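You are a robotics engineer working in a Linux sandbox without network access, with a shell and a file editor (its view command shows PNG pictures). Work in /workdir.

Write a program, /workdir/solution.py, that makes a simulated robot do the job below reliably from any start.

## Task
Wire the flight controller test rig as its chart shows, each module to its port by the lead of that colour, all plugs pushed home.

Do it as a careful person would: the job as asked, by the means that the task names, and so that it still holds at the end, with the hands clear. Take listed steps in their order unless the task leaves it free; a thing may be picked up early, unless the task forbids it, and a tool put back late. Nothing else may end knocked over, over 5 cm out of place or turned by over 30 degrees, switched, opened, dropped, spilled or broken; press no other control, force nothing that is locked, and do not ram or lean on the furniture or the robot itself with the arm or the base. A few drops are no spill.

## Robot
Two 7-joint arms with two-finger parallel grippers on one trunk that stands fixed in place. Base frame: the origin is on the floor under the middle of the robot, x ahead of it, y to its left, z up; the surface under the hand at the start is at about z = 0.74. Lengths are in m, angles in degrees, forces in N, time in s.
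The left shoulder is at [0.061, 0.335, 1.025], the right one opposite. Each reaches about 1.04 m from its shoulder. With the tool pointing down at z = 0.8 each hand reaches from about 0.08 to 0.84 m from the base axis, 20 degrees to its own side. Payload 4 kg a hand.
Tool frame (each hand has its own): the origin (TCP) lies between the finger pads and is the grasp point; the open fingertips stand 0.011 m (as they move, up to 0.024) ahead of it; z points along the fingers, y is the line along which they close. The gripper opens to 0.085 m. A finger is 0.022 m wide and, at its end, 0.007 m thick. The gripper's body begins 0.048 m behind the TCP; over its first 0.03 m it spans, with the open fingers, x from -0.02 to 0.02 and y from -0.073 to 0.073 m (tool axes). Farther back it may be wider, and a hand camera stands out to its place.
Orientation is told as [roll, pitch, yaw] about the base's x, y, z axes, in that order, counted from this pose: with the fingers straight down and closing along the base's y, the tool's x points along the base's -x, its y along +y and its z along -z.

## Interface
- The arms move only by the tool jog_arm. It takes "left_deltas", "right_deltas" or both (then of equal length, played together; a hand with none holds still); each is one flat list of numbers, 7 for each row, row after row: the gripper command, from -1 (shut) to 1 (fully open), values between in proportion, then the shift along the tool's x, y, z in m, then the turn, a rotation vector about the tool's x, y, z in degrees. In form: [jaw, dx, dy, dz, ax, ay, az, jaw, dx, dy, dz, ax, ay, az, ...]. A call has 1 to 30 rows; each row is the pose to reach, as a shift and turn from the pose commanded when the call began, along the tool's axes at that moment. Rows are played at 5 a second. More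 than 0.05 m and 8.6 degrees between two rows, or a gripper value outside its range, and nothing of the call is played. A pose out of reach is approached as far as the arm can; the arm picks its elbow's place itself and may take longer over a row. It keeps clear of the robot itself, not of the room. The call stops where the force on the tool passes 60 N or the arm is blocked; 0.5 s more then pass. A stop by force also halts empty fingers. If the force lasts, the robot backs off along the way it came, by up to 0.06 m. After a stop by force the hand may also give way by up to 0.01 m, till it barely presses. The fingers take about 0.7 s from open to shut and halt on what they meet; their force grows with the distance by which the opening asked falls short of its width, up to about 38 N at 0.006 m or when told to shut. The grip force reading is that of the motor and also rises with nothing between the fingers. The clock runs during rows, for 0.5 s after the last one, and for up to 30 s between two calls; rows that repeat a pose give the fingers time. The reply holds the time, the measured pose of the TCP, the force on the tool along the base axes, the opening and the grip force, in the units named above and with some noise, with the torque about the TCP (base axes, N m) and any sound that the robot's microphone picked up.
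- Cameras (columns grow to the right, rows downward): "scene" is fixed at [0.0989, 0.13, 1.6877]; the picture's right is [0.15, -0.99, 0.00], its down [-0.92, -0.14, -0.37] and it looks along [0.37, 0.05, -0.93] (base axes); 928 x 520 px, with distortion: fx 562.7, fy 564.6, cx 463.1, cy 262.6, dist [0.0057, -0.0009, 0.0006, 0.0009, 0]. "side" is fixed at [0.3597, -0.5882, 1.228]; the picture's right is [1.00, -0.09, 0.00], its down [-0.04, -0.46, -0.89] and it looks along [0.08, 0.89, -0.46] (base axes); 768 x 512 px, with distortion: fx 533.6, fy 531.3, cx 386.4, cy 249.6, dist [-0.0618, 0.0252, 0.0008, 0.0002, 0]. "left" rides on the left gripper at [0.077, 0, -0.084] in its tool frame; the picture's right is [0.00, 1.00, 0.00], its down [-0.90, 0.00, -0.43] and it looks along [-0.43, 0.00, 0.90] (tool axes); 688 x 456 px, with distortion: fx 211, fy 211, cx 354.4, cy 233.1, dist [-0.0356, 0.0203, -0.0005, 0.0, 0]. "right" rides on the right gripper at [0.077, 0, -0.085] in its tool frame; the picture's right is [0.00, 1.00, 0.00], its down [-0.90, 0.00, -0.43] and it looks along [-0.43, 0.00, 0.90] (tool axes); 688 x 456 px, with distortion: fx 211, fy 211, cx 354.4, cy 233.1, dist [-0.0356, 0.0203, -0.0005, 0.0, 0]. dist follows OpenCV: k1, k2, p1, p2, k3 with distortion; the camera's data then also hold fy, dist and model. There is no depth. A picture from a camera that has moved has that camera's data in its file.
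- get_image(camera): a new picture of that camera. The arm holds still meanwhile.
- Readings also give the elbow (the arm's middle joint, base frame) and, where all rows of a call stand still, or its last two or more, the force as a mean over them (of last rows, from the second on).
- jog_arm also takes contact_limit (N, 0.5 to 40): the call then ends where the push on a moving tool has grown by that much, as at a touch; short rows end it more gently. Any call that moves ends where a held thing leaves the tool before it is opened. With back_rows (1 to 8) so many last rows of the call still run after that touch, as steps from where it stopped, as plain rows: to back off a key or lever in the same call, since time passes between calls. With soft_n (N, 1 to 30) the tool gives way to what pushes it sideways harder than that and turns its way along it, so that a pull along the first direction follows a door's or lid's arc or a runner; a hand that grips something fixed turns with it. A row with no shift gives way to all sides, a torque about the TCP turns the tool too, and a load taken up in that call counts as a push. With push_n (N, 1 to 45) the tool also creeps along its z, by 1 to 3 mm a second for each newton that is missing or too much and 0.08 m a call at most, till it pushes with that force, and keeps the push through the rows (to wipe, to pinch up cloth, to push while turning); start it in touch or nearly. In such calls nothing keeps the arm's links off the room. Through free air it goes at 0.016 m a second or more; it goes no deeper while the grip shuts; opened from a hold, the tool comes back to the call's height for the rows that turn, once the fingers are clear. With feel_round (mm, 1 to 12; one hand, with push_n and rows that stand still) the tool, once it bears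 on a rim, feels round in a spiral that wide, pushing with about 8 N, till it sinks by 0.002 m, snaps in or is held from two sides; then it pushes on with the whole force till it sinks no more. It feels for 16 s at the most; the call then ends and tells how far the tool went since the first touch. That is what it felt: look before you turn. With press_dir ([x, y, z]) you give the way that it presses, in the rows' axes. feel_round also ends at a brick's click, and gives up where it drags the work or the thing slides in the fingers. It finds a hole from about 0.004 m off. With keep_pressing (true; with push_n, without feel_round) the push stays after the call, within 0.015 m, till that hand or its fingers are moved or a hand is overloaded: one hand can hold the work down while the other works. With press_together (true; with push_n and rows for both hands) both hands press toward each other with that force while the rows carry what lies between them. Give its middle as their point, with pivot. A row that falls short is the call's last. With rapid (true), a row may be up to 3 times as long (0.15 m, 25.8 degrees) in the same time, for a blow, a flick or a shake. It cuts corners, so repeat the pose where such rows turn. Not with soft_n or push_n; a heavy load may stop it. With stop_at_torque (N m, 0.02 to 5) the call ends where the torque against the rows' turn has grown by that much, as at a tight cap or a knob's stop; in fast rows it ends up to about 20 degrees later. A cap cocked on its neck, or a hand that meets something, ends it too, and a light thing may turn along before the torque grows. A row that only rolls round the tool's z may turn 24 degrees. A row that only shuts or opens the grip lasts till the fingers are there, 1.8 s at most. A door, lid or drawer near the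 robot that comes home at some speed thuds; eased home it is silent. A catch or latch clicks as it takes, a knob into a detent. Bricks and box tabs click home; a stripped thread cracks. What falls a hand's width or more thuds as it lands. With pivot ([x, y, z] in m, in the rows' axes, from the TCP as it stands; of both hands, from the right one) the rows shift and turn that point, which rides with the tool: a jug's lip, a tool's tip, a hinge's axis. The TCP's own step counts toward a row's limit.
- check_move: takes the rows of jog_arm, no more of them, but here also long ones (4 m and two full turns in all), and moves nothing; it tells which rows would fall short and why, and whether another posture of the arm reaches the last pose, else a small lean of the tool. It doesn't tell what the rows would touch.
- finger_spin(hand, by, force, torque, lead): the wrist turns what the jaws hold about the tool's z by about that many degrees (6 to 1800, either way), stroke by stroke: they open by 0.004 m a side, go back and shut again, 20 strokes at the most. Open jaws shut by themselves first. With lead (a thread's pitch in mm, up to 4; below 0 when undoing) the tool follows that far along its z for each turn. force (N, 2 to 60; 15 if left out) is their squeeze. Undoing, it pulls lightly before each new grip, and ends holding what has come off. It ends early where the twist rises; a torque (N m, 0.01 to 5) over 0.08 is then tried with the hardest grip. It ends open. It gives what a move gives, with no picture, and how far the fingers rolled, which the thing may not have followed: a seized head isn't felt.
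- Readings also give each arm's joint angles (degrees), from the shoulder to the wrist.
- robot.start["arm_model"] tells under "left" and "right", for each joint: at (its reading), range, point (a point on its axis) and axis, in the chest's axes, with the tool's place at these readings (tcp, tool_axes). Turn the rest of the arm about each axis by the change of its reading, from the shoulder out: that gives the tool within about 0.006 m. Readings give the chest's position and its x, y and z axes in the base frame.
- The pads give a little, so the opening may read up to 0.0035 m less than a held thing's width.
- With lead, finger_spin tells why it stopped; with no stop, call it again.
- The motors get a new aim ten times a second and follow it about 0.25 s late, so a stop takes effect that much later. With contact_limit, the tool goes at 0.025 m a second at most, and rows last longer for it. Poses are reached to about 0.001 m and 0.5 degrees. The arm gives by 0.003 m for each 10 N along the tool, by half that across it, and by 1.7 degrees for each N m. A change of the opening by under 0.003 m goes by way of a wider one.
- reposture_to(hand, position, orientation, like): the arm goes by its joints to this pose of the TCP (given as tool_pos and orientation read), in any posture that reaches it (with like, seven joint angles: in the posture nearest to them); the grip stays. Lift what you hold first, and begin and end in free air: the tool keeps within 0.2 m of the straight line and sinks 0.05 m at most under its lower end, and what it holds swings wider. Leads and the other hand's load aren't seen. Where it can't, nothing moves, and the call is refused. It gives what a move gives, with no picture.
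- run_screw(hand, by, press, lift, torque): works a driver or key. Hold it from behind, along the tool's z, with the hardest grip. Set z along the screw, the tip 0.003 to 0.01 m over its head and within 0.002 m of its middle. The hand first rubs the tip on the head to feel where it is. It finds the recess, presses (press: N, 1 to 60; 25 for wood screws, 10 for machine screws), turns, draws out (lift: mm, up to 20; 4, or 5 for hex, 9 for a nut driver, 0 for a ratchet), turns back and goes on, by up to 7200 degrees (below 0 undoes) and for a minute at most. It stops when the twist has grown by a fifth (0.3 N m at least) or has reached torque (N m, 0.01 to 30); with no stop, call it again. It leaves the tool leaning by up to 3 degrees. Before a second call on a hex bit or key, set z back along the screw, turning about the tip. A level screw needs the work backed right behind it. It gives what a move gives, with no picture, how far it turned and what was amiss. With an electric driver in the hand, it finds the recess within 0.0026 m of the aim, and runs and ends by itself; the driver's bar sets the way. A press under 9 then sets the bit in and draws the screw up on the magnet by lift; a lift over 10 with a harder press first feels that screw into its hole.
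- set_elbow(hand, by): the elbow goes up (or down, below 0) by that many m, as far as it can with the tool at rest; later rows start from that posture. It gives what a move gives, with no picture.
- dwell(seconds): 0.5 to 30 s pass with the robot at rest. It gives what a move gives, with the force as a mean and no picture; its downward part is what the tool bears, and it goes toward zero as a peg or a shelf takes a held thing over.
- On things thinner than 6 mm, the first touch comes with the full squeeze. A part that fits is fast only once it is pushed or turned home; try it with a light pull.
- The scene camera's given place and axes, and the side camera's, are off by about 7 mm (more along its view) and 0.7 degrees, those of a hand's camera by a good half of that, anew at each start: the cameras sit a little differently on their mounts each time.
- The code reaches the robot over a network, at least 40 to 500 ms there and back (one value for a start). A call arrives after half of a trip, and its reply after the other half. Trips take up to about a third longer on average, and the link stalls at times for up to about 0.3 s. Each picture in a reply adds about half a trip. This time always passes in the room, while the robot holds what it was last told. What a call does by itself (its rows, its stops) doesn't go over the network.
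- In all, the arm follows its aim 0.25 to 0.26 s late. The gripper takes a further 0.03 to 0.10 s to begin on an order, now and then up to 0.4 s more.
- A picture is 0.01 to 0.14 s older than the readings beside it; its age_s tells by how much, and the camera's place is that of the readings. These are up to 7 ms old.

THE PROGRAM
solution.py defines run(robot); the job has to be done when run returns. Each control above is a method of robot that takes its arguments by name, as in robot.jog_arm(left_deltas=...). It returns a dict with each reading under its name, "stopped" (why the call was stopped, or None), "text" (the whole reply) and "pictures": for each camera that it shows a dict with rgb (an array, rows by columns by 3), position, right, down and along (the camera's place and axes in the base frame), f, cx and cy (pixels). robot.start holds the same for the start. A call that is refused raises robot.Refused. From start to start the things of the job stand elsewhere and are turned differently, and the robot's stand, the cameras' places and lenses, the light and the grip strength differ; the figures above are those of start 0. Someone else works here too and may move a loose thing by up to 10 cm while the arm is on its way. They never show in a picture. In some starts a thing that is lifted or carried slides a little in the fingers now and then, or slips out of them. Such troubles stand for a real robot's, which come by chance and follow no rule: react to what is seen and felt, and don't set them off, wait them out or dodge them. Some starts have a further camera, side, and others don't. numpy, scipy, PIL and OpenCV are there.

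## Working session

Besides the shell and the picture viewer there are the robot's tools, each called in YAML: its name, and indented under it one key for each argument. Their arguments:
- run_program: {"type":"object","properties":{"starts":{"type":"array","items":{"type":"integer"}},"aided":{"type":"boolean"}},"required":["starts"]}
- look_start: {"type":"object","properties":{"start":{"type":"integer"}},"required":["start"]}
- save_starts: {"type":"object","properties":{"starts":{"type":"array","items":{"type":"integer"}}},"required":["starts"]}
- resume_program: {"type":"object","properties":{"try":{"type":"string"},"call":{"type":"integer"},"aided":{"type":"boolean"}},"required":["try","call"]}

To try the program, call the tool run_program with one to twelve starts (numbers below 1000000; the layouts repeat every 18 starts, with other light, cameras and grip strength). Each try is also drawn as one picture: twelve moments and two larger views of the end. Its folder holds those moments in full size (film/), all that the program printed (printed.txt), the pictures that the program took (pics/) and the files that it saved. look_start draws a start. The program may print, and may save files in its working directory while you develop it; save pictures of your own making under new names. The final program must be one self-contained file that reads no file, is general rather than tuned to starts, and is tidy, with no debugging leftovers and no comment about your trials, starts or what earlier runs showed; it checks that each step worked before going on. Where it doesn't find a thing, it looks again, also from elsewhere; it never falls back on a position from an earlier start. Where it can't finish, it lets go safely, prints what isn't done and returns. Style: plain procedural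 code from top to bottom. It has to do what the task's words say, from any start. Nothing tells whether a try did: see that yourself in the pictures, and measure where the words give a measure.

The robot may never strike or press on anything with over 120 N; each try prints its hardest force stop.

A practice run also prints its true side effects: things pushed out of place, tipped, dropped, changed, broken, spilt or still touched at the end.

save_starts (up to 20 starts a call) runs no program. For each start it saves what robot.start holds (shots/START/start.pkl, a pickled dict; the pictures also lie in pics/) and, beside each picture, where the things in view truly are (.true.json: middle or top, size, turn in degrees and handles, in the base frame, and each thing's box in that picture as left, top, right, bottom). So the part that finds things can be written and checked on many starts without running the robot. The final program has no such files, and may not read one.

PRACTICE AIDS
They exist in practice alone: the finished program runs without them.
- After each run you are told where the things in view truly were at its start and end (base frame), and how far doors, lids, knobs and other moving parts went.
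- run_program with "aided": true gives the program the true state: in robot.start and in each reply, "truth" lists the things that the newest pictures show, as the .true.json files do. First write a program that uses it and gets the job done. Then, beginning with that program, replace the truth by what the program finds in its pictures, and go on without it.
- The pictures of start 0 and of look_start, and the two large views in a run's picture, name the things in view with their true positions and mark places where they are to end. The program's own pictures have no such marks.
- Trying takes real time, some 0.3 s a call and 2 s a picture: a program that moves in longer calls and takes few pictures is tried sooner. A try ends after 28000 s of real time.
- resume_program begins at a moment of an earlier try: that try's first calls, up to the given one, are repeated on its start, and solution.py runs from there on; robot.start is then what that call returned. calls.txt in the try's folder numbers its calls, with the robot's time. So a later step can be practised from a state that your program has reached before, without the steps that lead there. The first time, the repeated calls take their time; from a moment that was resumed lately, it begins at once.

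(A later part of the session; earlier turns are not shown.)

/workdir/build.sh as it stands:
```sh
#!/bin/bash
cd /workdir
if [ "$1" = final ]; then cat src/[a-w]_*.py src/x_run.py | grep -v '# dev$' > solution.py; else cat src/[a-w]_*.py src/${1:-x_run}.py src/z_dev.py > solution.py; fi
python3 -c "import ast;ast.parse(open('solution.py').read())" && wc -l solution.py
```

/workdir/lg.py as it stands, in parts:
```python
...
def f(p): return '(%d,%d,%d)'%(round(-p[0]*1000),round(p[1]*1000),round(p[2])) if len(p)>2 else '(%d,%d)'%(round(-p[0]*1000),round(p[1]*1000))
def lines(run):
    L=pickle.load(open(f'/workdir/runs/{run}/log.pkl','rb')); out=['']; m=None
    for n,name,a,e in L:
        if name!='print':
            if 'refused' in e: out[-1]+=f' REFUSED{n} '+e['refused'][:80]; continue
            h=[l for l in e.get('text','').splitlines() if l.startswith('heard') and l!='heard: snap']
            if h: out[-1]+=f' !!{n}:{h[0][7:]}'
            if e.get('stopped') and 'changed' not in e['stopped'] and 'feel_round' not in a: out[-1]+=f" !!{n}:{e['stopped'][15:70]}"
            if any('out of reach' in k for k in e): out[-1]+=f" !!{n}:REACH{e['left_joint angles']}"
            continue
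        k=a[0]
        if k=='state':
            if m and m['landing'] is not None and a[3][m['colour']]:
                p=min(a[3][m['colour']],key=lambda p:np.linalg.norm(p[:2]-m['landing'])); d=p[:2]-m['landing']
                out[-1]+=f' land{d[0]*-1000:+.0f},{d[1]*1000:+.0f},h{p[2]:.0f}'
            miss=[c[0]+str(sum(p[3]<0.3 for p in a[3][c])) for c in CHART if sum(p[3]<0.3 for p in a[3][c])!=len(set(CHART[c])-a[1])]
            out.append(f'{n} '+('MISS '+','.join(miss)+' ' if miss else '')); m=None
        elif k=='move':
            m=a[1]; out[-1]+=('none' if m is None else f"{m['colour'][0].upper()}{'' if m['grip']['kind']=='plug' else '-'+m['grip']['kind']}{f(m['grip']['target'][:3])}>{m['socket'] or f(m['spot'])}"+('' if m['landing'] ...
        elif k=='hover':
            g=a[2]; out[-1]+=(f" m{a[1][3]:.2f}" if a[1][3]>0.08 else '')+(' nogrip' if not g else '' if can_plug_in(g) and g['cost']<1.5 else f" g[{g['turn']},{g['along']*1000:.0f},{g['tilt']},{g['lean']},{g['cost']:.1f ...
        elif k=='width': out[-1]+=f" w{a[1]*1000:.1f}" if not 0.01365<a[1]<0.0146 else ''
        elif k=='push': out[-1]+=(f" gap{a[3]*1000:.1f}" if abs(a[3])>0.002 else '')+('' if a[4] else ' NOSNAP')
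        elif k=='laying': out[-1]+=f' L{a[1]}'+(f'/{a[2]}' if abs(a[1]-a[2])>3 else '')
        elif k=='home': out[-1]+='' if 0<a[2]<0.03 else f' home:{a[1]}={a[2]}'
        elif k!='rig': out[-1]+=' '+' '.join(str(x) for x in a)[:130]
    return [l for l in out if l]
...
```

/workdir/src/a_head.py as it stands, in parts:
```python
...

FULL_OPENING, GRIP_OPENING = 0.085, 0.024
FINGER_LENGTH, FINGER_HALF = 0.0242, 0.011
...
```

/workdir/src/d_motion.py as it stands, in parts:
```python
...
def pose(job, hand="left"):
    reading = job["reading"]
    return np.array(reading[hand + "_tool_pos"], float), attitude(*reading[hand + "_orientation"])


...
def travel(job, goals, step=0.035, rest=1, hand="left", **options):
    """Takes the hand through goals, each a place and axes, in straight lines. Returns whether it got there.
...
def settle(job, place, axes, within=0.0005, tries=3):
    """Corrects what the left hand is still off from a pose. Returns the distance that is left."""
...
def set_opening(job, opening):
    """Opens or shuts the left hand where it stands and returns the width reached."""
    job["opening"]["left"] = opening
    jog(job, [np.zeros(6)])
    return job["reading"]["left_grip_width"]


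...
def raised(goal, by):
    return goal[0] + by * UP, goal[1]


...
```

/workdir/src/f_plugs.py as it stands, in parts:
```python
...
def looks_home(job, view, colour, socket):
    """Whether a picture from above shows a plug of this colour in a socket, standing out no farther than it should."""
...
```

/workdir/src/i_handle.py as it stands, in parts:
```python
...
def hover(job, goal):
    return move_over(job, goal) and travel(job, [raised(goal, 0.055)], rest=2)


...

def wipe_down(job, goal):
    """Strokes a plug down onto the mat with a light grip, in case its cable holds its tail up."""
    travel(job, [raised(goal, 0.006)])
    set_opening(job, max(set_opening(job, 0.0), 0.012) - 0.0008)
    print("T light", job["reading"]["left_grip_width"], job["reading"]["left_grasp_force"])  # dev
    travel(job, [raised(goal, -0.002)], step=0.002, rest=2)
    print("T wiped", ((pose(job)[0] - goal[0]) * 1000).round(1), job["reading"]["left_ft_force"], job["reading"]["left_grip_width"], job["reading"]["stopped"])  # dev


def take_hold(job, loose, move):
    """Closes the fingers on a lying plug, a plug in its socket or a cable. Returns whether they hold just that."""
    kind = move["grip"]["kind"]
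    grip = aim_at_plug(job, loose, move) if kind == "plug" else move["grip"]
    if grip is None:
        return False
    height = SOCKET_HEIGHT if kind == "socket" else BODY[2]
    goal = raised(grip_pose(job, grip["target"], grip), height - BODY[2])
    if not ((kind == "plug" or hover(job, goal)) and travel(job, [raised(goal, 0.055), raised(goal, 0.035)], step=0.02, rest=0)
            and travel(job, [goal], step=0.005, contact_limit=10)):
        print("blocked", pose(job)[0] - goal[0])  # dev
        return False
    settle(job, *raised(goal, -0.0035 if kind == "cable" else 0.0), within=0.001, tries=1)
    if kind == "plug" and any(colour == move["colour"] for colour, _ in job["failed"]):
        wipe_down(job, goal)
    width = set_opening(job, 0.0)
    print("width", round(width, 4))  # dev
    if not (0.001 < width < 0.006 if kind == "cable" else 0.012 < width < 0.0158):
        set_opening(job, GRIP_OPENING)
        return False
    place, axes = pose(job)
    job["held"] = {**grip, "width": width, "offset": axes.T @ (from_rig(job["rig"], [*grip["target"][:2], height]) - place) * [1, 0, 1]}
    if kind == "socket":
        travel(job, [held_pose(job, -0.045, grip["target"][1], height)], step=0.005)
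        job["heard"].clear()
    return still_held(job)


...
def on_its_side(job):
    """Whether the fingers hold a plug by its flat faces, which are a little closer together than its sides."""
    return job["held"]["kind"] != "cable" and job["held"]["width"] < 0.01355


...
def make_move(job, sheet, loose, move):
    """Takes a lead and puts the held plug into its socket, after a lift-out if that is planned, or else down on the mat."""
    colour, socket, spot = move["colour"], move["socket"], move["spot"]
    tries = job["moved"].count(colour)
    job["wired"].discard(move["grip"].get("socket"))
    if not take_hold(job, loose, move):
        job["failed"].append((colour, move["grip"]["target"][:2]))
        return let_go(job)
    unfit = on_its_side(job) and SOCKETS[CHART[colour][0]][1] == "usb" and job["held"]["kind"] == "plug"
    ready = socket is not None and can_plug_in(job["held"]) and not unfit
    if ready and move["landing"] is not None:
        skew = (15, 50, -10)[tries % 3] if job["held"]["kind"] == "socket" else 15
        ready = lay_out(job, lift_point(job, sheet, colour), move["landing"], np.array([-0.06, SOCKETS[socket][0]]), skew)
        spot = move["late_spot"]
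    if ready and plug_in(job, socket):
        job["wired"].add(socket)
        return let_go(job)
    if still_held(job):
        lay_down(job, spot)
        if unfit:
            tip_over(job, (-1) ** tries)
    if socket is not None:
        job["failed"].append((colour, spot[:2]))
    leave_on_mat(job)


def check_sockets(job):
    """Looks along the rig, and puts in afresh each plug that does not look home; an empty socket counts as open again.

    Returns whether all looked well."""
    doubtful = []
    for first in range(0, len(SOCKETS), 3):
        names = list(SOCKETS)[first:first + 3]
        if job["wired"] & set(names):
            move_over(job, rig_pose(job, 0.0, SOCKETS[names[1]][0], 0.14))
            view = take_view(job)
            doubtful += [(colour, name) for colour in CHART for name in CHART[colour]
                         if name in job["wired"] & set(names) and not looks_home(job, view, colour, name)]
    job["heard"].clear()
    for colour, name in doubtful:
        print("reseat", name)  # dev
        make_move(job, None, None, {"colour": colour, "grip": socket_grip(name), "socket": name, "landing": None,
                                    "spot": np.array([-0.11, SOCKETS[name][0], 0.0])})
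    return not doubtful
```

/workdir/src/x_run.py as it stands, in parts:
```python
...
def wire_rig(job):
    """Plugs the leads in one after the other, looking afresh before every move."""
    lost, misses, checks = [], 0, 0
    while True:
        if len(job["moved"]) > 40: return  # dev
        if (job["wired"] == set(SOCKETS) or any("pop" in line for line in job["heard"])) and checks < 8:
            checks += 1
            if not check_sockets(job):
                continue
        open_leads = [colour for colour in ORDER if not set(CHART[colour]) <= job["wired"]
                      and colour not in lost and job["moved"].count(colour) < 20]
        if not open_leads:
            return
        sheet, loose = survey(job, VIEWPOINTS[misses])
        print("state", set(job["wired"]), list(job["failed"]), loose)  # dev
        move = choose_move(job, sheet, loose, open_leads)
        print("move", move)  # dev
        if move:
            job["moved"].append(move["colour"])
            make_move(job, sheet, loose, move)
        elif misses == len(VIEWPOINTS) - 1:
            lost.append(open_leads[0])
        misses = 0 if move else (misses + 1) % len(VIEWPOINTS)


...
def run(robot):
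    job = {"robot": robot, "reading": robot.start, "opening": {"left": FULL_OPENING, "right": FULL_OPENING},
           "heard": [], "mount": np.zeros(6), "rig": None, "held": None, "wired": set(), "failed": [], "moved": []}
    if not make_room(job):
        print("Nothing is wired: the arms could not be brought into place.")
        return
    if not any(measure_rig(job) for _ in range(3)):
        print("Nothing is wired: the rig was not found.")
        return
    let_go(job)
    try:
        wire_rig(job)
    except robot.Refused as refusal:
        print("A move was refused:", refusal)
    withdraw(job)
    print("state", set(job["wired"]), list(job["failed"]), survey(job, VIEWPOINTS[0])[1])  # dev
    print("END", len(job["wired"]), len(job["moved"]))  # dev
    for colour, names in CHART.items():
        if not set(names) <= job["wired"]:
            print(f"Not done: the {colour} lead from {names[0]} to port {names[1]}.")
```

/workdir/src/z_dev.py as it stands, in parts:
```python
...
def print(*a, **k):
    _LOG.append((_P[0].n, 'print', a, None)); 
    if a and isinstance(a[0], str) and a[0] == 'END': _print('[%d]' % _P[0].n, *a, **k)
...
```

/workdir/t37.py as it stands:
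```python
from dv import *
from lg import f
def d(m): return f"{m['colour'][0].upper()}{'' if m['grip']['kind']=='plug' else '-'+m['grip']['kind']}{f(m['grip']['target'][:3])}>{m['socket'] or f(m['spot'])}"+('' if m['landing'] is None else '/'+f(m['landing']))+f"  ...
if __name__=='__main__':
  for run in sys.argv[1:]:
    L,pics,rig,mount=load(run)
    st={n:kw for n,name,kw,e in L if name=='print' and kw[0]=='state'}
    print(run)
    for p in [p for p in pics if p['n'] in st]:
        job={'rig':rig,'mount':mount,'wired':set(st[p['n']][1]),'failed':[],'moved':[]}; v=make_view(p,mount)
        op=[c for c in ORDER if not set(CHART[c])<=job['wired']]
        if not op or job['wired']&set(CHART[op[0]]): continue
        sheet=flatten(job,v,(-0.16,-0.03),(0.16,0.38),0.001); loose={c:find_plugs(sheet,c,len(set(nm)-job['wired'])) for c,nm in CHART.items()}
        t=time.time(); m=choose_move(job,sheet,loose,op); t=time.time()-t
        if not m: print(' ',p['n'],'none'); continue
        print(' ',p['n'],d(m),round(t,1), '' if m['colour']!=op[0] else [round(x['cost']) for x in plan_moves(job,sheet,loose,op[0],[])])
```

View /workdir/tmp/a.png

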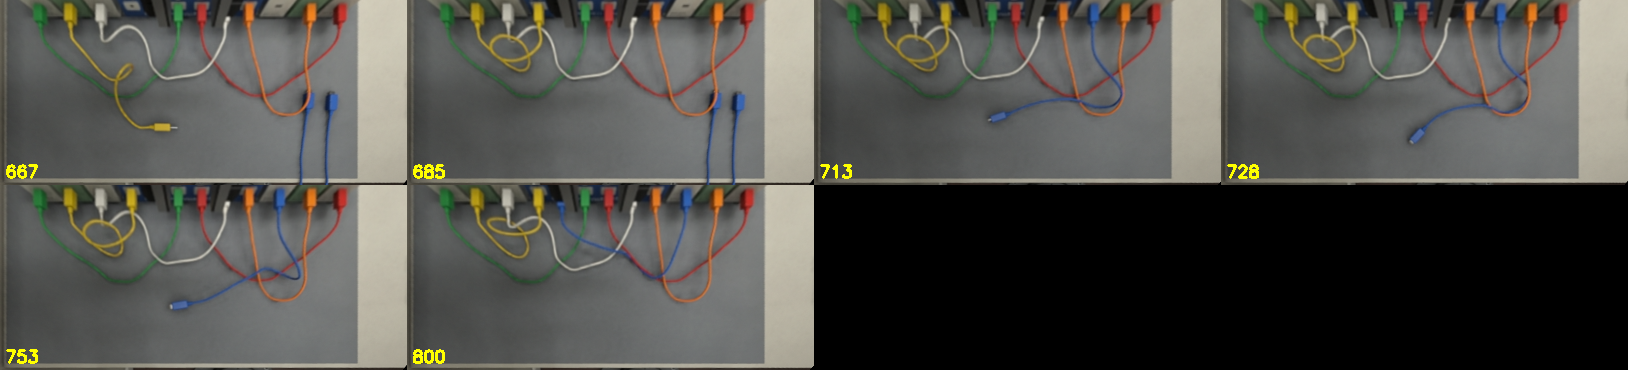

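```bash
cd /workdir && python3 - <<'E'
p='/workdir/src/i_handle.py'; s=open(p).read()
a=s.index('def wipe_down'); b=s.index('def take_hold')
s=s[:a]+s[b:]
a=s.index('    if not ((kind == "plug" or hover(job, goal))'); b=s.index('    width = set_opening(job, 0.0)')
s=s[:a]+'''    first = raised(goal, 0.004 if kind == "plug" else 0.0)
    if not ((kind == "plug" or hover(job, goal)) and travel(job, [raised(goal, 0.055), raised(goal, 0.035)], step=0.02, rest=0)
            and travel(job, [first], step=0.005, contact_limit=10)):
        print("blocked", pose(job)[0] - goal[0])  # dev
        return False
    settle(job, *raised(first, -0.0035 if kind == "cable" else 0.0), within=0.001, tries=1)
    if kind == "plug":
        # A light grip strokes the plug level onto the mat, in case its cable holds its tail up.
        set_opening(job, LIGHT_GRIP)
        travel(job, [raised(goal, -0.002)], step=0.002, rest=2)
        print("T wiped", ((pose(job)[0] - goal[0]) * 1000).round(1), job["reading"]["left_ft_force"], job["reading"]["left_grip_width"], job["reading"]["left_grasp_force"])  # dev
'''+s[b:]
s=s.replace('''    unfit = on_its_side(job) and''','''    if job["held"]["kind"] != "plug":
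        job["failed"] = [failure for failure in job["failed"] if failure[0] != colour]
    unfit = on_its_side(job) and''')
s=s.replace('''    if socket is not None:
        job["failed"].append''','''    if socket is not None and job["held"]["kind"] == "plug":
        job["failed"].append''')
s=s.replace('''                         if name in job["wired"] & set(names) and not looks_home(job, view, colour, name)]
''','''                         if name in job["wired"] & set(names) and not looks_home(job, view, colour, name)
                         and job["reseated"].count(name) < 2]
''')
s=s.replace('''        print("reseat", name)  # dev
''','''        print("reseat", name)  # dev
        job["reseated"].append(name)
''')
open(p,'w').write(s)
p='/workdir/src/a_head.py'; s=open(p).read()
s=s.replace("FULL_OPENING, GRIP_OPENING = 0.085, 0.024","FULL_OPENING, GRIP_OPENING, LIGHT_GRIP = 0.085, 0.024, 0.0123")
open(p,'w').write(s)
p='/workdir/src/x_run.py'; s=open(p).read()
s=s.replace('''"failed": [], "moved": []}''','''"failed": [], "moved": [],
           "reseated": []}''')
s=s.replace('''> 40: return''','''> 36: return''')
open(p,'w').write(s)
p='/workdir/lg.py'; s=open(p).read()
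s=s.replace("""+('' if m['landing'] is None else '/'+f(m['landing'])+f" c{m['cost']:.0f}"))""","""+('' if m['landing'] is None else '/'+f(m['landing']))+(f" c{m['cost']:.0f}" if m['cost']>9 else ''))""")
s=s.replace("""        elif k!='rig':""","""        elif k=='T wiped': out[-1]+='' if -2.6<a[1][2]<2 else f' wipe{a[1][2]}'
        elif k!='rig':""")
open(p,'w').write(s)
E
sed -n 35,70p src/i_handle.py; cat fake.py | head -60; cat t24.py | head -40
```

```text
        if seen[3] > WORST_MISFIT or grip is None:
            return None
        if np.linalg.norm(seen[:2] - plug[:2]) < 0.008 and abs(wrap(seen[2] - plug[2])) < 15:
            return grip
    return None


def take_hold(job, loose, move):
    """Closes the fingers on a lying plug, a plug in its socket or a cable. Returns whether they hold just that."""
    kind = move["grip"]["kind"]
    grip = aim_at_plug(job, loose, move) if kind == "plug" else move["grip"]
    if grip is None:
        return False
    height = SOCKET_HEIGHT if kind == "socket" else BODY[2]
    goal = raised(grip_pose(job, grip["target"], grip), height - BODY[2])
    first = raised(goal, 0.004 if kind == "plug" else 0.0)
    if not ((kind == "plug" or hover(job, goal)) and travel(job, [raised(goal, 0.055), raised(goal, 0.035)], step=0.02, rest=0)
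            and travel(job, [first], step=0.005, contact_limit=10)):
        print("blocked", pose(job)[0] - goal[0])  # dev
        return False
    settle(job, *raised(first, -0.0035 if kind == "cable" else 0.0), within=0.001, tries=1)
    if kind == "plug":
        # A light grip strokes the plug level onto the mat, in case its cable holds its tail up.
        set_opening(job, LIGHT_GRIP)
        travel(job, [raised(goal, -0.002)], step=0.002, rest=2)
        print("T wiped", ((pose(job)[0] - goal[0]) * 1000).round(1), job["reading"]["left_ft_force"], job["reading"]["left_grip_width"], job["reading"]["left_grasp_force"])  # dev
    width = set_opening(job, 0.0)
    print("width", round(width, 4))  # dev
    if not (0.001 < width < 0.006 if kind == "cable" else 0.012 < width < 0.0158):
        set_opening(job, GRIP_OPENING)
        return False
    place, axes = pose(job)
    job["held"] = {**grip, "width": width, "offset": axes.T @ (from_rig(job["rig"], [*grip["target"][:2], height]) - place) * [1, 0, 1]}
    if kind == "socket":
        travel(job, [held_pose(job, -0.045, grip["target"][1], height)], step=0.005)
        job["heard"].clear()
import dv,sim,kin,copy,inspect
from dv import *
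exec(open('src/x_run.py').read(),dv.__dict__)
class Fake:
    Refused=KeyError
    start={'arm_model':{'left':sim.M},'chest position':sim.C}
    def __init__(s,q): s.q=np.radians(q); s.Q=[]; s.w=0.024; s.bad=[]; s.rep=[]; s.tag=[]
    def reading(s,text=''):
        p,R=sim.fk(s.q)[:2]
        return {'left_tool_pos':p,'left_orientation':Rotation.from_matrix(R@DOWN).as_euler('xyz',degrees=True),'left_joint angles':np.degrees(s.q),'stopped':None,'text':text,'left_grip_width':s.w}
    def jog_arm(s,left_deltas,**o):
        p0,R0=sim.fk(s.q)[:2]; rows=np.array(left_deltas).reshape(-1,7); f=sys._getframe(3)
        for r in rows:
            p,R=p0+R0@r[1:4],R0@Rotation.from_rotvec(r[4:],degrees=True).as_matrix()
            s.q=sim.step(s.q,p,R,it=2); s.Q.append(s.q); s.tag.append(f.f_code.co_name[:3]+str(round(f.f_locals.get('step',0)*1000)))
        e=np.linalg.norm(sim.fk(s.q)[0]-p)
        if e>0.003: s.bad.append(f'{e:.3f}@{p.round(2)}')
        s.w=0.014 if rows[0,0]<-0.9 else 0.024
        return s.reading('heard: snap' if o.get('contact_limit')==18 else '')
    def reposture_to(s,hand,position,orientation,like):
        q=sim.step(np.radians(like),np.array(position),attitude(*orientation),it=6)
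        s.rep.append((sys._getframe(3).f_code.co_name,sys._getframe(3).f_locals.get('step',0) if sys._getframe(3).f_locals.get('step',0) in (0.025,0.02,0.015) else 'cross',np.degrees(np.abs(q-s.q).max()),np.linalg.norm(sim.fk((q+s.q)/2)[0]-position))); s.q=q; return s.reading()
dv.print=lambda *a:None
dv.take_picture=lambda job:None
dv.aim_at_plug=lambda job,loose,move:(dv.hover(job,grip_pose(job,move['grip']['target'],move['grip'])),move['grip'])[1]
def warn(R,n0):
    D=np.degrees(R.Q[n0:]); T=R.tag[n0:]; out=''
    for name,v,lim in (('j1',D[:,0],100),('j2',-D[:,1],-8),('j4',D[:,3],143),('j4<',-D[:,3],-15),('j5',D[:,4],173),('j6',-D[:,5],114),('flip',D[:,5],-12),('j7',np.abs(D[:,6]),170)):
        if v.max()>lim: out+=f' !{name}={abs(v.max()):.0f}@{T[v.argmax()][:7]}'
    return out
from fake import *
from collections import defaultdict
rng=np.random.default_rng(0); REP=defaultdict(list)
for x,y in ((0.4975,0.255),(0.4975,0.155),(0.6475,0.155),(0.6475,0.255)):
  print('layout',x,y)
  for colour,u,socket,land in (('white',0.26,'CAMERA',(-0.1,-0.03)),('white',0.26,'E',(-0.1,0.14)),('white',0.24,None,(-0.12,-0.24)),('orange',0.15,'MOTORS',(-0.12,-0.01)),('orange',0.15,'F',(-0.12,-0.27)),
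        ('green',0.05,'C',(-0.1,0.21)),('green',0.05,'COMPASS',(-0.1,0.04)),('red',-0.06,'D',(-0.09,-0.24)),('red',-0.06,'POWER',(-0.1,-0.06)),('yellow',-0.16,None,(-0.2,-0.3)),('yellow',-0.2,'RECEIVER',(-0.13,-0.03)),('blue',-0.27,'VIDEO',(-0.15,-0.01)),('blue',-0.27,'B',(-0.12,-0.15))):
    job={'rig':np.array([x,y,0.74,0]),'wired':set(),'failed':[],'moved':[],'heard':[],'opening':{'left':0.024},'held':None}
    R=job['robot']=Fake([82,28,90,103,151,-79,14]); job['reading']=R.reading()
    travel(job,[within_reach(rig_pose(job,*VIEWPOINTS[0]))]); ease_arm(job); R.rep=[]; n0=len(R.Q)
    d=rng.uniform(0.05,0.17); t=np.array([-d,u,rng.uniform(-120,120),0])
    sheet={'masks':{colour:np.ones((1,1))},'xy':np.array([[[-d-0.16,u]]])}
    grip={'kind':'plug','target':t,'turn':0,'along':-0.0035,'tilt':7 if x>0.5 else 0,'lean':0}
    spot=np.array([-0.225,land[1]+0.25,5]) if colour!='white' else np.array([-0.15,-0.03,5])
    make_move(job,sheet,None,{'colour':colour,'grip':grip,'socket':socket,'landing':np.array(land),'spot':spot})
    travel(job,[above(pose(job)),within_reach(rig_pose(job,*VIEWPOINTS[0]))])
    P=np.array([sim.fk(q)[2] for q in R.Q[n0::3]]); S=[sim.swivel(q) for q in R.Q[n0::3]]
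    print(' ',colour,socket,'sw %.0f..%.0f'%(min(S),max(S)),'wall',(y+0.34-P[:,[3,5],1].max(0)).round(2),warn(R,n0),R.bad[:2] or '')
    for a in R.rep: REP[a[:2]].append(a[2:])
for k,v in REP.items(): print(k,len(v),np.max(v,0).round(3))
```

```bash
cd /workdir && ./build.sh && python3 t37.py 012_start10 | head -8
```

```text
1216 solution.py
012_start10
  21 B(91,-235,35)>(145,-310,-29) c3 2.4 
  32 B(117,-198,9)>(175,-260,40) c2 2.6 
  43 Y(105,-146,-5)>(235,-270,-63) c6 1.3 
  54 Y(113,-106,-2)>(235,-220,7) c4 1.4 
  65 R(152,-66,5)>POWER c2 0.3 [8, 2, 7, 9, 13, 7]
  94 O(127,168,-1)>F/(105,-260) c8 0.3 [17, 50, 10, 47, 46, 8]
  105 O(83,-140,-37)>MOTORS/(115,-30) c7 0.3 [17, 12, 7, 15, 9, 8]
```

run_program:
  starts: [37,38,39,41,44,46,48,49,50,51,52,53]

```text
start 37: the program ran to its end; ended at 740 s after 382 calls; force stops 0; side effects: none; picture: runs/017_start37/film.png
truly, at the start (base frame, m): green lead middle [0.352, 0.254, 0.742]; green plug middle [0.457, 0.264, 0.746], turned -96.0 degrees; green plug middle [0.452, 0.222, 0.746], turned -96.0 degrees; yellow lead middle [0.346, 0.089, 0.742]; yellow plug middle [0.454, 0.096, 0.746], turned -97.0 degrees; yellow plug middle [0.449, 0.054, 0.746], turned -97.0 degrees; white lead middle [0.248, 0.321, 0.74]; white plug middle [0.355, 0.341, 0.746], turned -90.0 degrees; white plug middle [0.355, 0.299, 0.746], turned -90.0 degrees; blue lead middle [0.394, -0.039, 0.742]; blue plug middle [0.486, 0.012, 0.746], turned -72.0 degrees; blue plug middle [0.498, -0.028, 0.746], turned -72.0 degrees; orange lead middle [0.393, 0.389, 0.742]; orange plug middle [0.489, 0.435, 0.746], turned -76.0 degrees; orange plug middle [0.499, 0.394, 0.746], turned -76.0 degrees; red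 lead middle [0.4, 0.151, 0.742]
truly, at the end (base frame, m): green lead middle [0.45, 0.338, 0.758]; green plug middle [0.533, 0.45, 0.776], turned -90.0 degrees; green plug middle [0.533, 0.224, 0.776], turned -91.0 degrees; yellow lead middle [0.433, 0.35, 0.758]; yellow plug middle [0.536, 0.4, 0.776], turned -90.0 degrees; yellow plug middle [0.536, 0.3, 0.776], turned -90.0 degrees; white lead middle [0.446, 0.246, 0.76]; white plug middle [0.536, 0.148, 0.776], turned -174.0 degrees; white plug middle [0.536, 0.35, 0.776], turned 56.0 degrees; blue lead middle [0.443, 0.16, 0.762]; blue plug middle [0.533, 0.262, 0.776], turned -89.0 degrees; blue plug middle [0.533, 0.06, 0.776], turned -90.0 degrees; orange lead middle [0.434, 0.061, 0.758]; orange plug middle [0.534, 0.11, 0.775], turned -90.0 degrees; orange plug middle [0.534, 0.01, 0.776], turned -90.0 degrees; red lead middle [0.451, 0.079, 0.76]
[382] END 12 17
real time 1484

start 38: the program ran to its end; ended at 892 s after 409 calls; force stops 0; side effects: none; picture: runs/017_start38/film.png
truly, at the start (base frame, m): green lead middle [0.411, 0.146, 0.742]; green plug middle [0.496, 0.211, 0.746], turned -63.0 degrees; green plug middle [0.511, 0.172, 0.746], turned -65.0 degrees; yellow lead middle [0.347, 0.032, 0.743]; yellow plug middle [0.455, 0.036, 0.746], turned -99.0 degrees; yellow plug middle [0.449, -0.006, 0.747], turned -99.0 degrees; white lead middle [0.44, 0.426, 0.742]; white plug middle [0.541, 0.464, 0.746], turned -81.0 degrees; white plug middle [0.548, 0.423, 0.746], turned -81.0 degrees; blue lead middle [0.443, -0.005, 0.742]; blue plug middle [0.547, 0.008, 0.746], turned -95.0 degrees; blue plug middle [0.544, -0.034, 0.746], turned -95.0 degrees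; orange lead middle [0.366, 0.295, 0.742]; orange plug middle [0.469, 0.321, 0.746], turned -87.0 degrees; orange plug middle [0.471, 0.279, 0.746], turned -87.0 degrees; red lead middle [0.399, 0.071, 0.744]
truly, at the end (base frame, m): green lead middle [0.5, 0.288, 0.757]; green plug middle [0.583, 0.4, 0.776], turned -90.0 degrees; green plug middle [0.583, 0.174, 0.776], turned -91.0 degrees; yellow lead middle [0.484, 0.303, 0.759]; yellow plug middle [0.586, 0.35, 0.776], turned -90.0 degrees; yellow plug middle [0.586, 0.25, 0.776], turned -90.0 degrees; white lead middle [0.498, 0.19, 0.764]; white plug middle [0.586, 0.3, 0.776], turned 90.0 degrees; white plug middle [0.586, 0.098, 0.776], turned -90.0 degrees; blue lead middle [0.51, 0.112, 0.766]; blue plug middle [0.582, 0.01, 0.777], turned -91.0 degrees; blue plug middle [0.583, 0.212, 0.776], turned -89.0 degrees; orange lead middle [0.485, 0.016, 0.756]; orange plug middle [0.584, 0.06, 0.776], turned -90.0 degrees; orange plug middle [0.584, -0.04, 0.776], turned -91.0 degrees; red lead middle [0.501, 0.023, 0.757]
[409] END 12 18
real time 1414

start 39: the program ran to its end; ended at 675 s after 371 calls; force stops 0; side effects: none; picture: runs/017_start39/film.png
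truly, at the start (base frame, m): green lead middle [0.361, 0.344, 0.743]; green plug middle [0.461, 0.314, 0.746], turned -116.0 degrees; green plug middle [0.441, 0.278, 0.746], turned -116.0 degrees; yellow lead middle [0.342, 0.092, 0.742]; yellow plug middle [0.436, 0.139, 0.746], turned -67.0 degrees; yellow plug middle [0.452, 0.101, 0.746], turned -67.0 degrees; white lead middle [0.271, 0.451, 0.742]; white plug middle [0.369, 0.498, 0.746], turned -76.0 degrees; white plug middle [0.38, 0.457, 0.746], turned -76.0 degrees; blue lead middle [0.258, 0.014, 0.741]; blue plug middle [0.35, 0.065, 0.746], turned -73.0 degrees; blue plug middle [0.362, 0.025, 0.746], turned -73.0 degrees; orange lead middle [0.332, 0.375, 0.743]; orange plug middle [0.435, 0.404, 0.746], turned -86.0 degrees; orange plug middle [0.437, 0.365, 0.747], turned -84.0 degrees; red lead middle [0.398, 0.169, 0.742]
truly, at the end (base frame, m): green lead middle [0.469, 0.385, 0.762]; green plug middle [0.532, 0.499, 0.776], turned 94.0 degrees; green plug middle [0.533, 0.274, 0.776], turned 90.0 degrees; yellow lead middle [0.434, 0.397, 0.759]; yellow plug middle [0.536, 0.45, 0.776], turned -152.0 degrees; yellow plug middle [0.536, 0.35, 0.776], turned -90.0 degrees; white lead middle [0.445, 0.299, 0.758]; white plug middle [0.536, 0.4, 0.776], turned -90.0 degrees; white plug middle [0.536, 0.198, 0.776], turned -90.0 degrees; blue lead middle [0.444, 0.213, 0.76]; blue plug middle [0.533, 0.312, 0.776], turned -89.0 degrees; blue plug middle [0.533, 0.11, 0.776], turned -90.0 degrees; orange lead middle [0.434, 0.115, 0.757]; orange plug middle [0.534, 0.16, 0.776], turned -90.0 degrees; orange plug middle [0.534, 0.06, 0.776], turned -90.0 degrees; red lead middle [0.451,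 0.128, 0.757]
[371] END 12 16
real time 1142

start 41: the program ran to its end; ended at 860 s after 440 calls; force stops 0; side effects: none; picture: runs/017_start41/film.png
truly, at the start (base frame, m): green lead middle [0.44, 0.318, 0.742]; green plug middle [0.545, 0.316, 0.746], turned -103.0 degrees; green plug middle [0.536, 0.275, 0.746], turned -103.0 degrees; yellow lead middle [0.43, 0.123, 0.743]; yellow plug middle [0.538, 0.117, 0.746], turned -104.0 degrees; yellow plug middle [0.529, 0.079, 0.746], turned -104.0 degrees; white lead middle [0.42, 0.495, 0.742]; white plug middle [0.508, 0.559, 0.746], turned -66.0 degrees; white plug middle [0.525, 0.52, 0.746], turned -66.0 degrees; blue lead middle [0.342, 0.027, 0.742]; blue plug middle [0.446, 0.042, 0.746], turned -94.0 degrees; blue plug middle [0.443, 0.0, 0.746], turned -94.0 degrees; orange lead middle [0.365, 0.341, 0.743]; orange plug middle [0.471, 0.346, 0.746], turned -98.0 degrees; orange plug middle [0.465, 0.304, 0.746], turned -99.0 degrees; red lead middle [0.436, 0.177, 0.743]
truly, at the end (base frame, m): green lead middle [0.501, 0.388, 0.756]; green plug middle [0.583, 0.5, 0.776], turned -90.0 degrees; green plug middle [0.583, 0.274, 0.776], turned -90.0 degrees; yellow lead middle [0.55, 0.343, 0.775]; yellow plug middle [0.586, 0.449, 0.776], turned 91.0 degrees; yellow plug middle [0.586, 0.349, 0.776], turned -87.0 degrees; white lead middle [0.517, 0.305, 0.763]; white plug middle [0.586, 0.4, 0.776], turned -90.0 degrees; white plug middle [0.586, 0.198, 0.776], turned -90.0 degrees; blue lead middle [0.494, 0.21, 0.763]; blue plug middle [0.583, 0.312, 0.776], turned -90.0 degrees; blue plug middle [0.583, 0.11, 0.776], turned -90.0 degrees; orange lead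 middle [0.486, 0.112, 0.769]; orange plug middle [0.584, 0.16, 0.776], turned -171.0 degrees; orange plug middle [0.584, 0.06, 0.775], turned -90.0 degrees; red lead middle [0.553, 0.166, 0.777]
[440] END 12 20
real time 1479

start 44: the program ran to its end; ended at 748 s after 401 calls; force stops 0; side effects: none; picture: runs/017_start44/film.png
truly, at the start (base frame, m): green lead middle [0.425, 0.229, 0.743]; green plug middle [0.529, 0.239, 0.746], turned -97.0 degrees; green plug middle [0.525, 0.197, 0.746], turned -97.0 degrees; yellow lead middle [0.439, 0.051, 0.742]; yellow plug middle [0.544, 0.024, 0.746], turned -116.0 degrees; yellow plug middle [0.526, -0.014, 0.746], turned -116.0 degrees; white lead middle [0.438, 0.427, 0.742]; white plug middle [0.545, 0.447, 0.746], turned -90.0 degrees; white plug middle [0.544, 0.405, 0.746], turned -90.0 degrees; blue lead middle [0.483, -0.042, 0.742]; blue plug middle [0.586, -0.063, 0.746], turned -113.0 degrees; blue plug middle [0.57, -0.102, 0.746], turned -113.0 degrees; orange lead middle [0.457, 0.294, 0.742]; orange plug middle [0.56, 0.322, 0.746], turned -86.0 degrees; orange plug middle [0.562, 0.28, 0.746], turned -86.0 degrees; red lead middle [0.499, 0.202, 0.742]
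truly, at the end (base frame, m): green lead middle [0.55, 0.287, 0.756]; green plug middle [0.632, 0.4, 0.776], turned -89.0 degrees; green plug middle [0.633, 0.174, 0.776], turned -90.0 degrees; yellow lead middle [0.534, 0.308, 0.757]; yellow plug middle [0.636, 0.35, 0.776], turned -90.0 degrees; yellow plug middle [0.636, 0.25, 0.776], turned -90.0 degrees; white lead middle [0.545, 0.199, 0.756]; white plug middle [0.636, 0.3, 0.776], turned -90.0 degrees; white plug middle [0.636, 0.098, 0.776], turned -90.0 degrees; blue lead middle [0.544, 0.11, 0.759]; blue plug middle [0.633, 0.212, 0.776], turned -90.0 degrees; blue plug middle [0.633, 0.01, 0.776], turned -90.0 degrees; orange lead middle [0.534, 0.009, 0.756]; orange plug middle [0.634, 0.06, 0.776], turned -90.0 degrees; orange plug middle [0.634, -0.04, 0.776], turned -90.0 degrees; red lead middle [0.551, 0.026, 0.755]
[401] END 12 18
real time 1259

start 46: the program ran to its end; ended at 1303 s after 622 calls; force stops 0; side effects: none; picture: runs/017_start46/film.png
truly, at the start (base frame, m): green lead middle [0.33, 0.249, 0.744]; green plug middle [0.429, 0.237, 0.746], turned -113.0 degrees; green plug middle [0.425, 0.194, 0.746], turned -109.0 degrees; yellow lead middle [0.284, 0.031, 0.742]; yellow plug middle [0.387, 0.049, 0.746], turned -92.0 degrees; yellow plug middle [0.395, 0.009, 0.746], turned -93.0 degrees; white lead middle [0.315, 0.42, 0.742]; white plug middle [0.423, 0.431, 0.746], turned -95.0 degrees; white plug middle [0.42, 0.389, 0.746], turned -95.0 degrees; blue lead middle [0.31, -0.121, 0.742]; blue plug middle [0.384, -0.046, 0.746], turned -56.0 degrees; blue plug middle [0.407, -0.081, 0.746], turned -56.0 degrees; orange lead middle [0.264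, 0.308, 0.743]; orange plug middle [0.371, 0.324, 0.746], turned -92.0 degrees; orange plug middle [0.364, 0.28, 0.746], turned -91.0 degrees; red lead middle [0.25, 0.111, 0.742]
truly, at the end (base frame, m): green lead middle [0.419, 0.285, 0.756]; green plug middle [0.483, 0.4, 0.776], turned 90.0 degrees; green plug middle [0.483, 0.174, 0.776], turned 90.0 degrees; yellow lead middle [0.384, 0.304, 0.757]; yellow plug middle [0.486, 0.35, 0.776], turned -90.0 degrees; yellow plug middle [0.486, 0.25, 0.776], turned -90.0 degrees; white lead middle [0.395, 0.199, 0.758]; white plug middle [0.486, 0.3, 0.776], turned -90.0 degrees; white plug middle [0.486, 0.098, 0.776], turned -90.0 degrees; blue lead middle [0.394, 0.112, 0.759]; blue plug middle [0.483, 0.212, 0.776], turned -90.0 degrees; blue plug middle [0.483, 0.01, 0.776], turned -91.0 degrees; orange lead middle [0.385, 0.018, 0.756]; orange plug middle [0.484, 0.06, 0.776], turned -90.0 degrees; orange plug middle [0.484, -0.04, 0.776], turned -90.0 degrees; red lead middle [0.401, 0.022, 0.757]
[622] END 12 28
real time 2759

start 48: the program ran to its end; ended at 754 s after 369 calls; force stops 0; side effects: none; picture: runs/017_start48/film.png
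truly, at the start (base frame, m): green lead middle [0.502, 0.239, 0.743]; green plug middle [0.578, 0.312, 0.746], turned -59.0 degrees; green plug middle [0.6, 0.276, 0.746], turned -58.0 degrees; yellow lead middle [0.4, 0.083, 0.742]; yellow plug middle [0.5, 0.129, 0.746], turned -67.0 degrees; yellow plug middle [0.497, 0.112, 0.746], turned -61.0 degrees; white lead middle [0.402, 0.506, 0.742]; white plug middle [0.51, 0.521, 0.746], turned -93.0 degrees; white plug middle [0.507, 0.479, 0.746], turned -93.0 degrees; blue lead middle [0.493, 0.03, 0.742]; blue plug middle [0.592, 0.064, 0.746], turned -81.0 degrees; blue plug middle [0.599, 0.023, 0.746], turned -85.0 degrees; orange lead middle [0.465, 0.38, 0.742]; orange plug middle [0.568, 0.405, 0.746], turned -88.0 degrees; orange plug middle [0.57, 0.363, 0.746], turned -88.0 degrees; red lead middle [0.438, 0.177, 0.742]
truly, at the end (base frame, m): green lead middle [0.55, 0.388, 0.756]; green plug middle [0.633, 0.5, 0.776], turned -90.0 degrees; green plug middle [0.633, 0.274, 0.776], turned -91.0 degrees; yellow lead middle [0.534, 0.399, 0.763]; yellow plug middle [0.636, 0.35, 0.776], turned 90.0 degrees; yellow plug middle [0.636, 0.45, 0.776], turned 90.0 degrees; white lead middle [0.545, 0.298, 0.757]; white plug middle [0.636, 0.4, 0.776], turned -90.0 degrees; white plug middle [0.636, 0.198, 0.776], turned -90.0 degrees; blue lead middle [0.543, 0.212, 0.764]; blue plug middle [0.633, 0.312, 0.776], turned -90.0 degrees; blue plug middle [0.633, 0.11, 0.776], turned -91.0 degrees; orange lead middle [0.535, 0.123, 0.761]; orange plug middle [0.634, 0.16, 0.776], turned -90.0 degrees; orange plug middle [0.634, 0.06, 0.776], turned -176.0 degrees; red lead middle [0.552, 0.124, 0.753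]
[369] END 12 17
real time 1197

start 49: the program ran to its end; ended at 832 s after 428 calls; force stops 0; side effects: none; picture: runs/017_start49/film.png
truly, at the start (base frame, m): green lead middle [0.306, 0.185, 0.742]; green plug middle [0.407, 0.212, 0.746], turned -86.0 degrees; green plug middle [0.41, 0.17, 0.746], turned -86.0 degrees; yellow lead middle [0.301, -0.033, 0.742]; yellow plug middle [0.392, 0.025, 0.746], turned -69.0 degrees; yellow plug middle [0.408, -0.014, 0.746], turned -69.0 degrees; white lead middle [0.34, 0.373, 0.742]; white plug middle [0.445, 0.4, 0.746], turned -87.0 degrees; white plug middle [0.448, 0.358, 0.746], turned -87.0 degrees; blue lead middle [0.346, -0.101, 0.742]; blue plug middle [0.451, -0.099, 0.746], turned -101.0 degrees; blue plug middle [0.443, -0.141, 0.746], turned -101.0 degrees; orange lead middle [0.331, 0.275, 0.742]; orange plug middle [0.434, 0.304, 0.746], turned -86.0 degrees; orange plug middle [0.437, 0.262, 0.746], turned -86.0 degrees; red lead middle [0.308, 0.099, 0.742]
truly, at the end (base frame, m): green lead middle [0.4, 0.288, 0.757]; green plug middle [0.482, 0.4, 0.776], turned -89.0 degrees; green plug middle [0.483, 0.174, 0.776], turned -91.0 degrees; yellow lead middle [0.384, 0.307, 0.757]; yellow plug middle [0.486, 0.35, 0.776], turned -90.0 degrees; yellow plug middle [0.486, 0.25, 0.776], turned -90.0 degrees; white lead middle [0.395, 0.199, 0.758]; white plug middle [0.486, 0.3, 0.776], turned -90.0 degrees; white plug middle [0.486, 0.098, 0.776], turned -90.0 degrees; blue lead middle [0.394, 0.11, 0.761]; blue plug middle [0.483, 0.212, 0.776], turned -90.0 degrees; blue plug middle [0.483, 0.01, 0.776], turned -91.0 degrees; orange lead middle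 [0.384, 0.005, 0.758]; orange plug middle [0.484, 0.06, 0.776], turned -90.0 degrees; orange plug middle [0.484, -0.04, 0.776], turned -90.0 degrees; red lead middle [0.401, 0.023, 0.757]
[428] END 12 19
real time 1280

start 50: the program ran to its end; ended at 702 s after 390 calls; force stops 0; side effects: none; picture: runs/017_start50/film.png
truly, at the start (base frame, m): green lead middle [0.336, 0.339, 0.743]; green plug middle [0.438, 0.309, 0.746], turned -119.0 degrees; green plug middle [0.416, 0.272, 0.746], turned -117.0 degrees; yellow lead middle [0.336, 0.128, 0.742]; yellow plug middle [0.444, 0.139, 0.746], turned -95.0 degrees; yellow plug middle [0.44, 0.097, 0.746], turned -95.0 degrees; white lead middle [0.287, 0.459, 0.742]; white plug middle [0.384, 0.507, 0.746], turned -75.0 degrees; white plug middle [0.395, 0.466, 0.746], turned -75.0 degrees; blue lead middle [0.261, -0.055, 0.742]; blue plug middle [0.327, 0.027, 0.746], turned -50.0 degrees; blue plug middle [0.353, -0.006, 0.746], turned -50.0 degrees; orange lead middle [0.297, 0.328, 0.744]; orange plug middle [0.373, 0.402, 0.747], turned -57.0 degrees; orange plug middle [0.397, 0.366, 0.747], turned -57.0 degrees; red lead middle [0.357, 0.215, 0.742]
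truly, at the end (base frame, m): green lead middle [0.408, 0.393, 0.757]; green plug middle [0.483, 0.274, 0.776], turned 90.0 degrees; green plug middle [0.483, 0.5, 0.776], turned 90.0 degrees; yellow lead middle [0.383, 0.4, 0.758]; yellow plug middle [0.486, 0.45, 0.776], turned -90.0 degrees; yellow plug middle [0.486, 0.35, 0.776], turned -90.0 degrees; white lead middle [0.395, 0.301, 0.758]; white plug middle [0.486, 0.4, 0.776], turned -90.0 degrees; white plug middle [0.486, 0.198, 0.776], turned -90.0 degrees; blue lead middle [0.393, 0.211, 0.767]; blue plug middle [0.483, 0.312, 0.776], turned -90.0 degrees; blue plug middle [0.483, 0.11, 0.776], turned -90.0 degrees; orange lead middle [0.394, 0.139, 0.766]; orange plug middle [0.484, 0.16, 0.776], turned -90.0 degrees; orange plug middle [0.484, 0.06, 0.776], turned -90.0 degrees; red lead middle [0.401, 0.122, 0.757]
[390] END 12 17
real time 1550

start 51: the program ran to its end; ended at 655 s after 346 calls; force stops 0; side effects: none; picture: runs/017_start51/film.png
truly, at the start (base frame, m): green lead middle [0.504, 0.157, 0.748]; green plug middle [0.59, 0.215, 0.746], turned -68.0 degrees; green plug middle [0.606, 0.176, 0.746], turned -68.0 degrees; yellow lead middle [0.455, 0.012, 0.742]; yellow plug middle [0.56, 0.039, 0.746], turned -87.0 degrees; yellow plug middle [0.562, -0.003, 0.746], turned -87.0 degrees; white lead middle [0.395, 0.442, 0.742]; white plug middle [0.501, 0.416, 0.746], turned -115.0 degrees; white plug middle [0.483, 0.377, 0.746], turned -115.0 degrees; blue lead middle [0.503, -0.101, 0.742]; blue plug middle [0.608, -0.089, 0.746], turned -95.0 degrees; blue plug middle [0.604, -0.131, 0.746], turned -95.0 degrees; orange lead middle [0.466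, 0.295, 0.742]; orange plug middle [0.571, 0.313, 0.746], turned -91.0 degrees; orange plug middle [0.57, 0.271, 0.746], turned -92.0 degrees; red lead middle [0.431, 0.17, 0.742]
truly, at the end (base frame, m): green lead middle [0.548, 0.289, 0.758]; green plug middle [0.633, 0.4, 0.776], turned -89.0 degrees; green plug middle [0.633, 0.174, 0.776], turned -91.0 degrees; yellow lead middle [0.534, 0.293, 0.758]; yellow plug middle [0.636, 0.35, 0.776], turned -90.0 degrees; yellow plug middle [0.636, 0.25, 0.776], turned -90.0 degrees; white lead middle [0.545, 0.199, 0.758]; white plug middle [0.636, 0.3, 0.776], turned -90.0 degrees; white plug middle [0.636, 0.098, 0.776], turned -90.0 degrees; blue lead middle [0.544, 0.112, 0.76]; blue plug middle [0.633, 0.212, 0.776], turned -89.0 degrees; blue plug middle [0.633, 0.01, 0.776], turned -90.0 degrees; orange lead middle [0.535, 0.018, 0.757]; orange plug middle [0.634, 0.06, 0.776], turned -90.0 degrees; orange plug middle [0.634, -0.04, 0.776], turned -90.0 degrees; red lead middle [0.551, 0.023, 0.756]
[346] END 12 16
real time 1119

start 52: the program ran to its end; ended at 661 s after 328 calls; force stops 0; side effects: none; picture: runs/017_start52/film.png
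truly, at the start (base frame, m): green lead middle [0.421, 0.306, 0.742]; green plug middle [0.525, 0.314, 0.746], turned -97.0 degrees; green plug middle [0.52, 0.272, 0.746], turned -97.0 degrees; yellow lead middle [0.367, 0.11, 0.742]; yellow plug middle [0.473, 0.134, 0.746], turned -88.0 degrees; yellow plug middle [0.474, 0.092, 0.746], turned -88.0 degrees; white lead middle [0.455, 0.552, 0.742]; white plug middle [0.564, 0.551, 0.746], turned -102.0 degrees; white plug middle [0.555, 0.51, 0.746], turned -102.0 degrees; blue lead middle [0.368, 0.006, 0.742]; blue plug middle [0.472, 0.02, 0.746], turned -94.0 degrees; blue plug middle [0.469, -0.022, 0.746], turned -94.0 degrees; orange lead middle [0.427, 0.416, 0.742]; orange plug middle [0.53, 0.441, 0.746], turned -88.0 degrees; orange plug middle [0.532, 0.399, 0.746], turned -88.0 degrees; red lead middle [0.456, 0.165, 0.742]
truly, at the end (base frame, m): green lead middle [0.5, 0.388, 0.757]; green plug middle [0.582, 0.5, 0.776], turned -89.0 degrees; green plug middle [0.583, 0.274, 0.776], turned -91.0 degrees; yellow lead middle [0.482, 0.4, 0.758]; yellow plug middle [0.585, 0.45, 0.776], turned -90.0 degrees; yellow plug middle [0.586, 0.35, 0.776], turned -90.0 degrees; white lead middle [0.494, 0.297, 0.759]; white plug middle [0.586, 0.4, 0.776], turned -90.0 degrees; white plug middle [0.586, 0.198, 0.776], turned -90.0 degrees; blue lead middle [0.493, 0.213, 0.764]; blue plug middle [0.583, 0.312, 0.776], turned -89.0 degrees; blue plug middle [0.583, 0.11, 0.776], turned -90.0 degrees; orange lead middle [0.484, 0.108, 0.756]; orange plug middle [0.584, 0.16, 0.776], turned -90.0 degrees; orange plug middle [0.584, 0.06, 0.776], turned -90.0 degrees; red lead middle [0.509, 0.132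, 0.758]
[328] END 12 15
real time 1064

start 53: the program ran to its end; ended at 950 s after 484 calls; force stops 0; side effects: none; picture: runs/017_start53/film.png
truly, at the start (base frame, m): green lead middle [0.261, 0.212, 0.744]; green plug middle [0.37, 0.216, 0.747], turned -99.0 degrees; green plug middle [0.353, 0.167, 0.747], turned -99.0 degrees; yellow lead middle [0.259, 0.056, 0.742]; yellow plug middle [0.365, 0.033, 0.746], turned -113.0 degrees; yellow plug middle [0.348, -0.005, 0.746], turned -113.0 degrees; white lead middle [0.343, 0.376, 0.742]; white plug middle [0.436, 0.433, 0.746], turned -70.0 degrees; white plug middle [0.45, 0.393, 0.746], turned -70.0 degrees; blue lead middle [0.322, -0.076, 0.742]; blue plug middle [0.425, -0.099, 0.746], turned -114.0 degrees; blue plug middle [0.408, -0.137, 0.746], turned -114.0 degrees; orange lead middle [0.297, 0.228, 0.743]; orange plug middle [0.375, 0.3, 0.746], turned -60.0 degrees; orange plug middle [0.397, 0.263, 0.746], turned -58.0 degrees; red lead middle [0.356, 0.074, 0.743]
truly, at the end (base frame, m): green lead middle [0.402, 0.287, 0.758]; green plug middle [0.483, 0.174, 0.776], turned 89.0 degrees; green plug middle [0.483, 0.4, 0.776], turned 90.0 degrees; yellow lead middle [0.384, 0.304, 0.757]; yellow plug middle [0.486, 0.35, 0.776], turned -90.0 degrees; yellow plug middle [0.486, 0.25, 0.776], turned -90.0 degrees; white lead middle [0.395, 0.199, 0.758]; white plug middle [0.486, 0.3, 0.776], turned -90.0 degrees; white plug middle [0.486, 0.098, 0.776], turned -90.0 degrees; blue lead middle [0.394, 0.112, 0.759]; blue plug middle [0.483, 0.212, 0.776], turned -90.0 degrees; blue plug middle [0.483, 0.01, 0.776], turned -90.0 degrees; orange lead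 middle [0.385, 0.015, 0.756]; orange plug middle [0.484, 0.06, 0.776], turned -90.0 degrees; orange plug middle [0.484, -0.04, 0.776], turned -90.0 degrees; red lead middle [0.403, 0.025, 0.754]
[484] END 12 22
real time 2042
```

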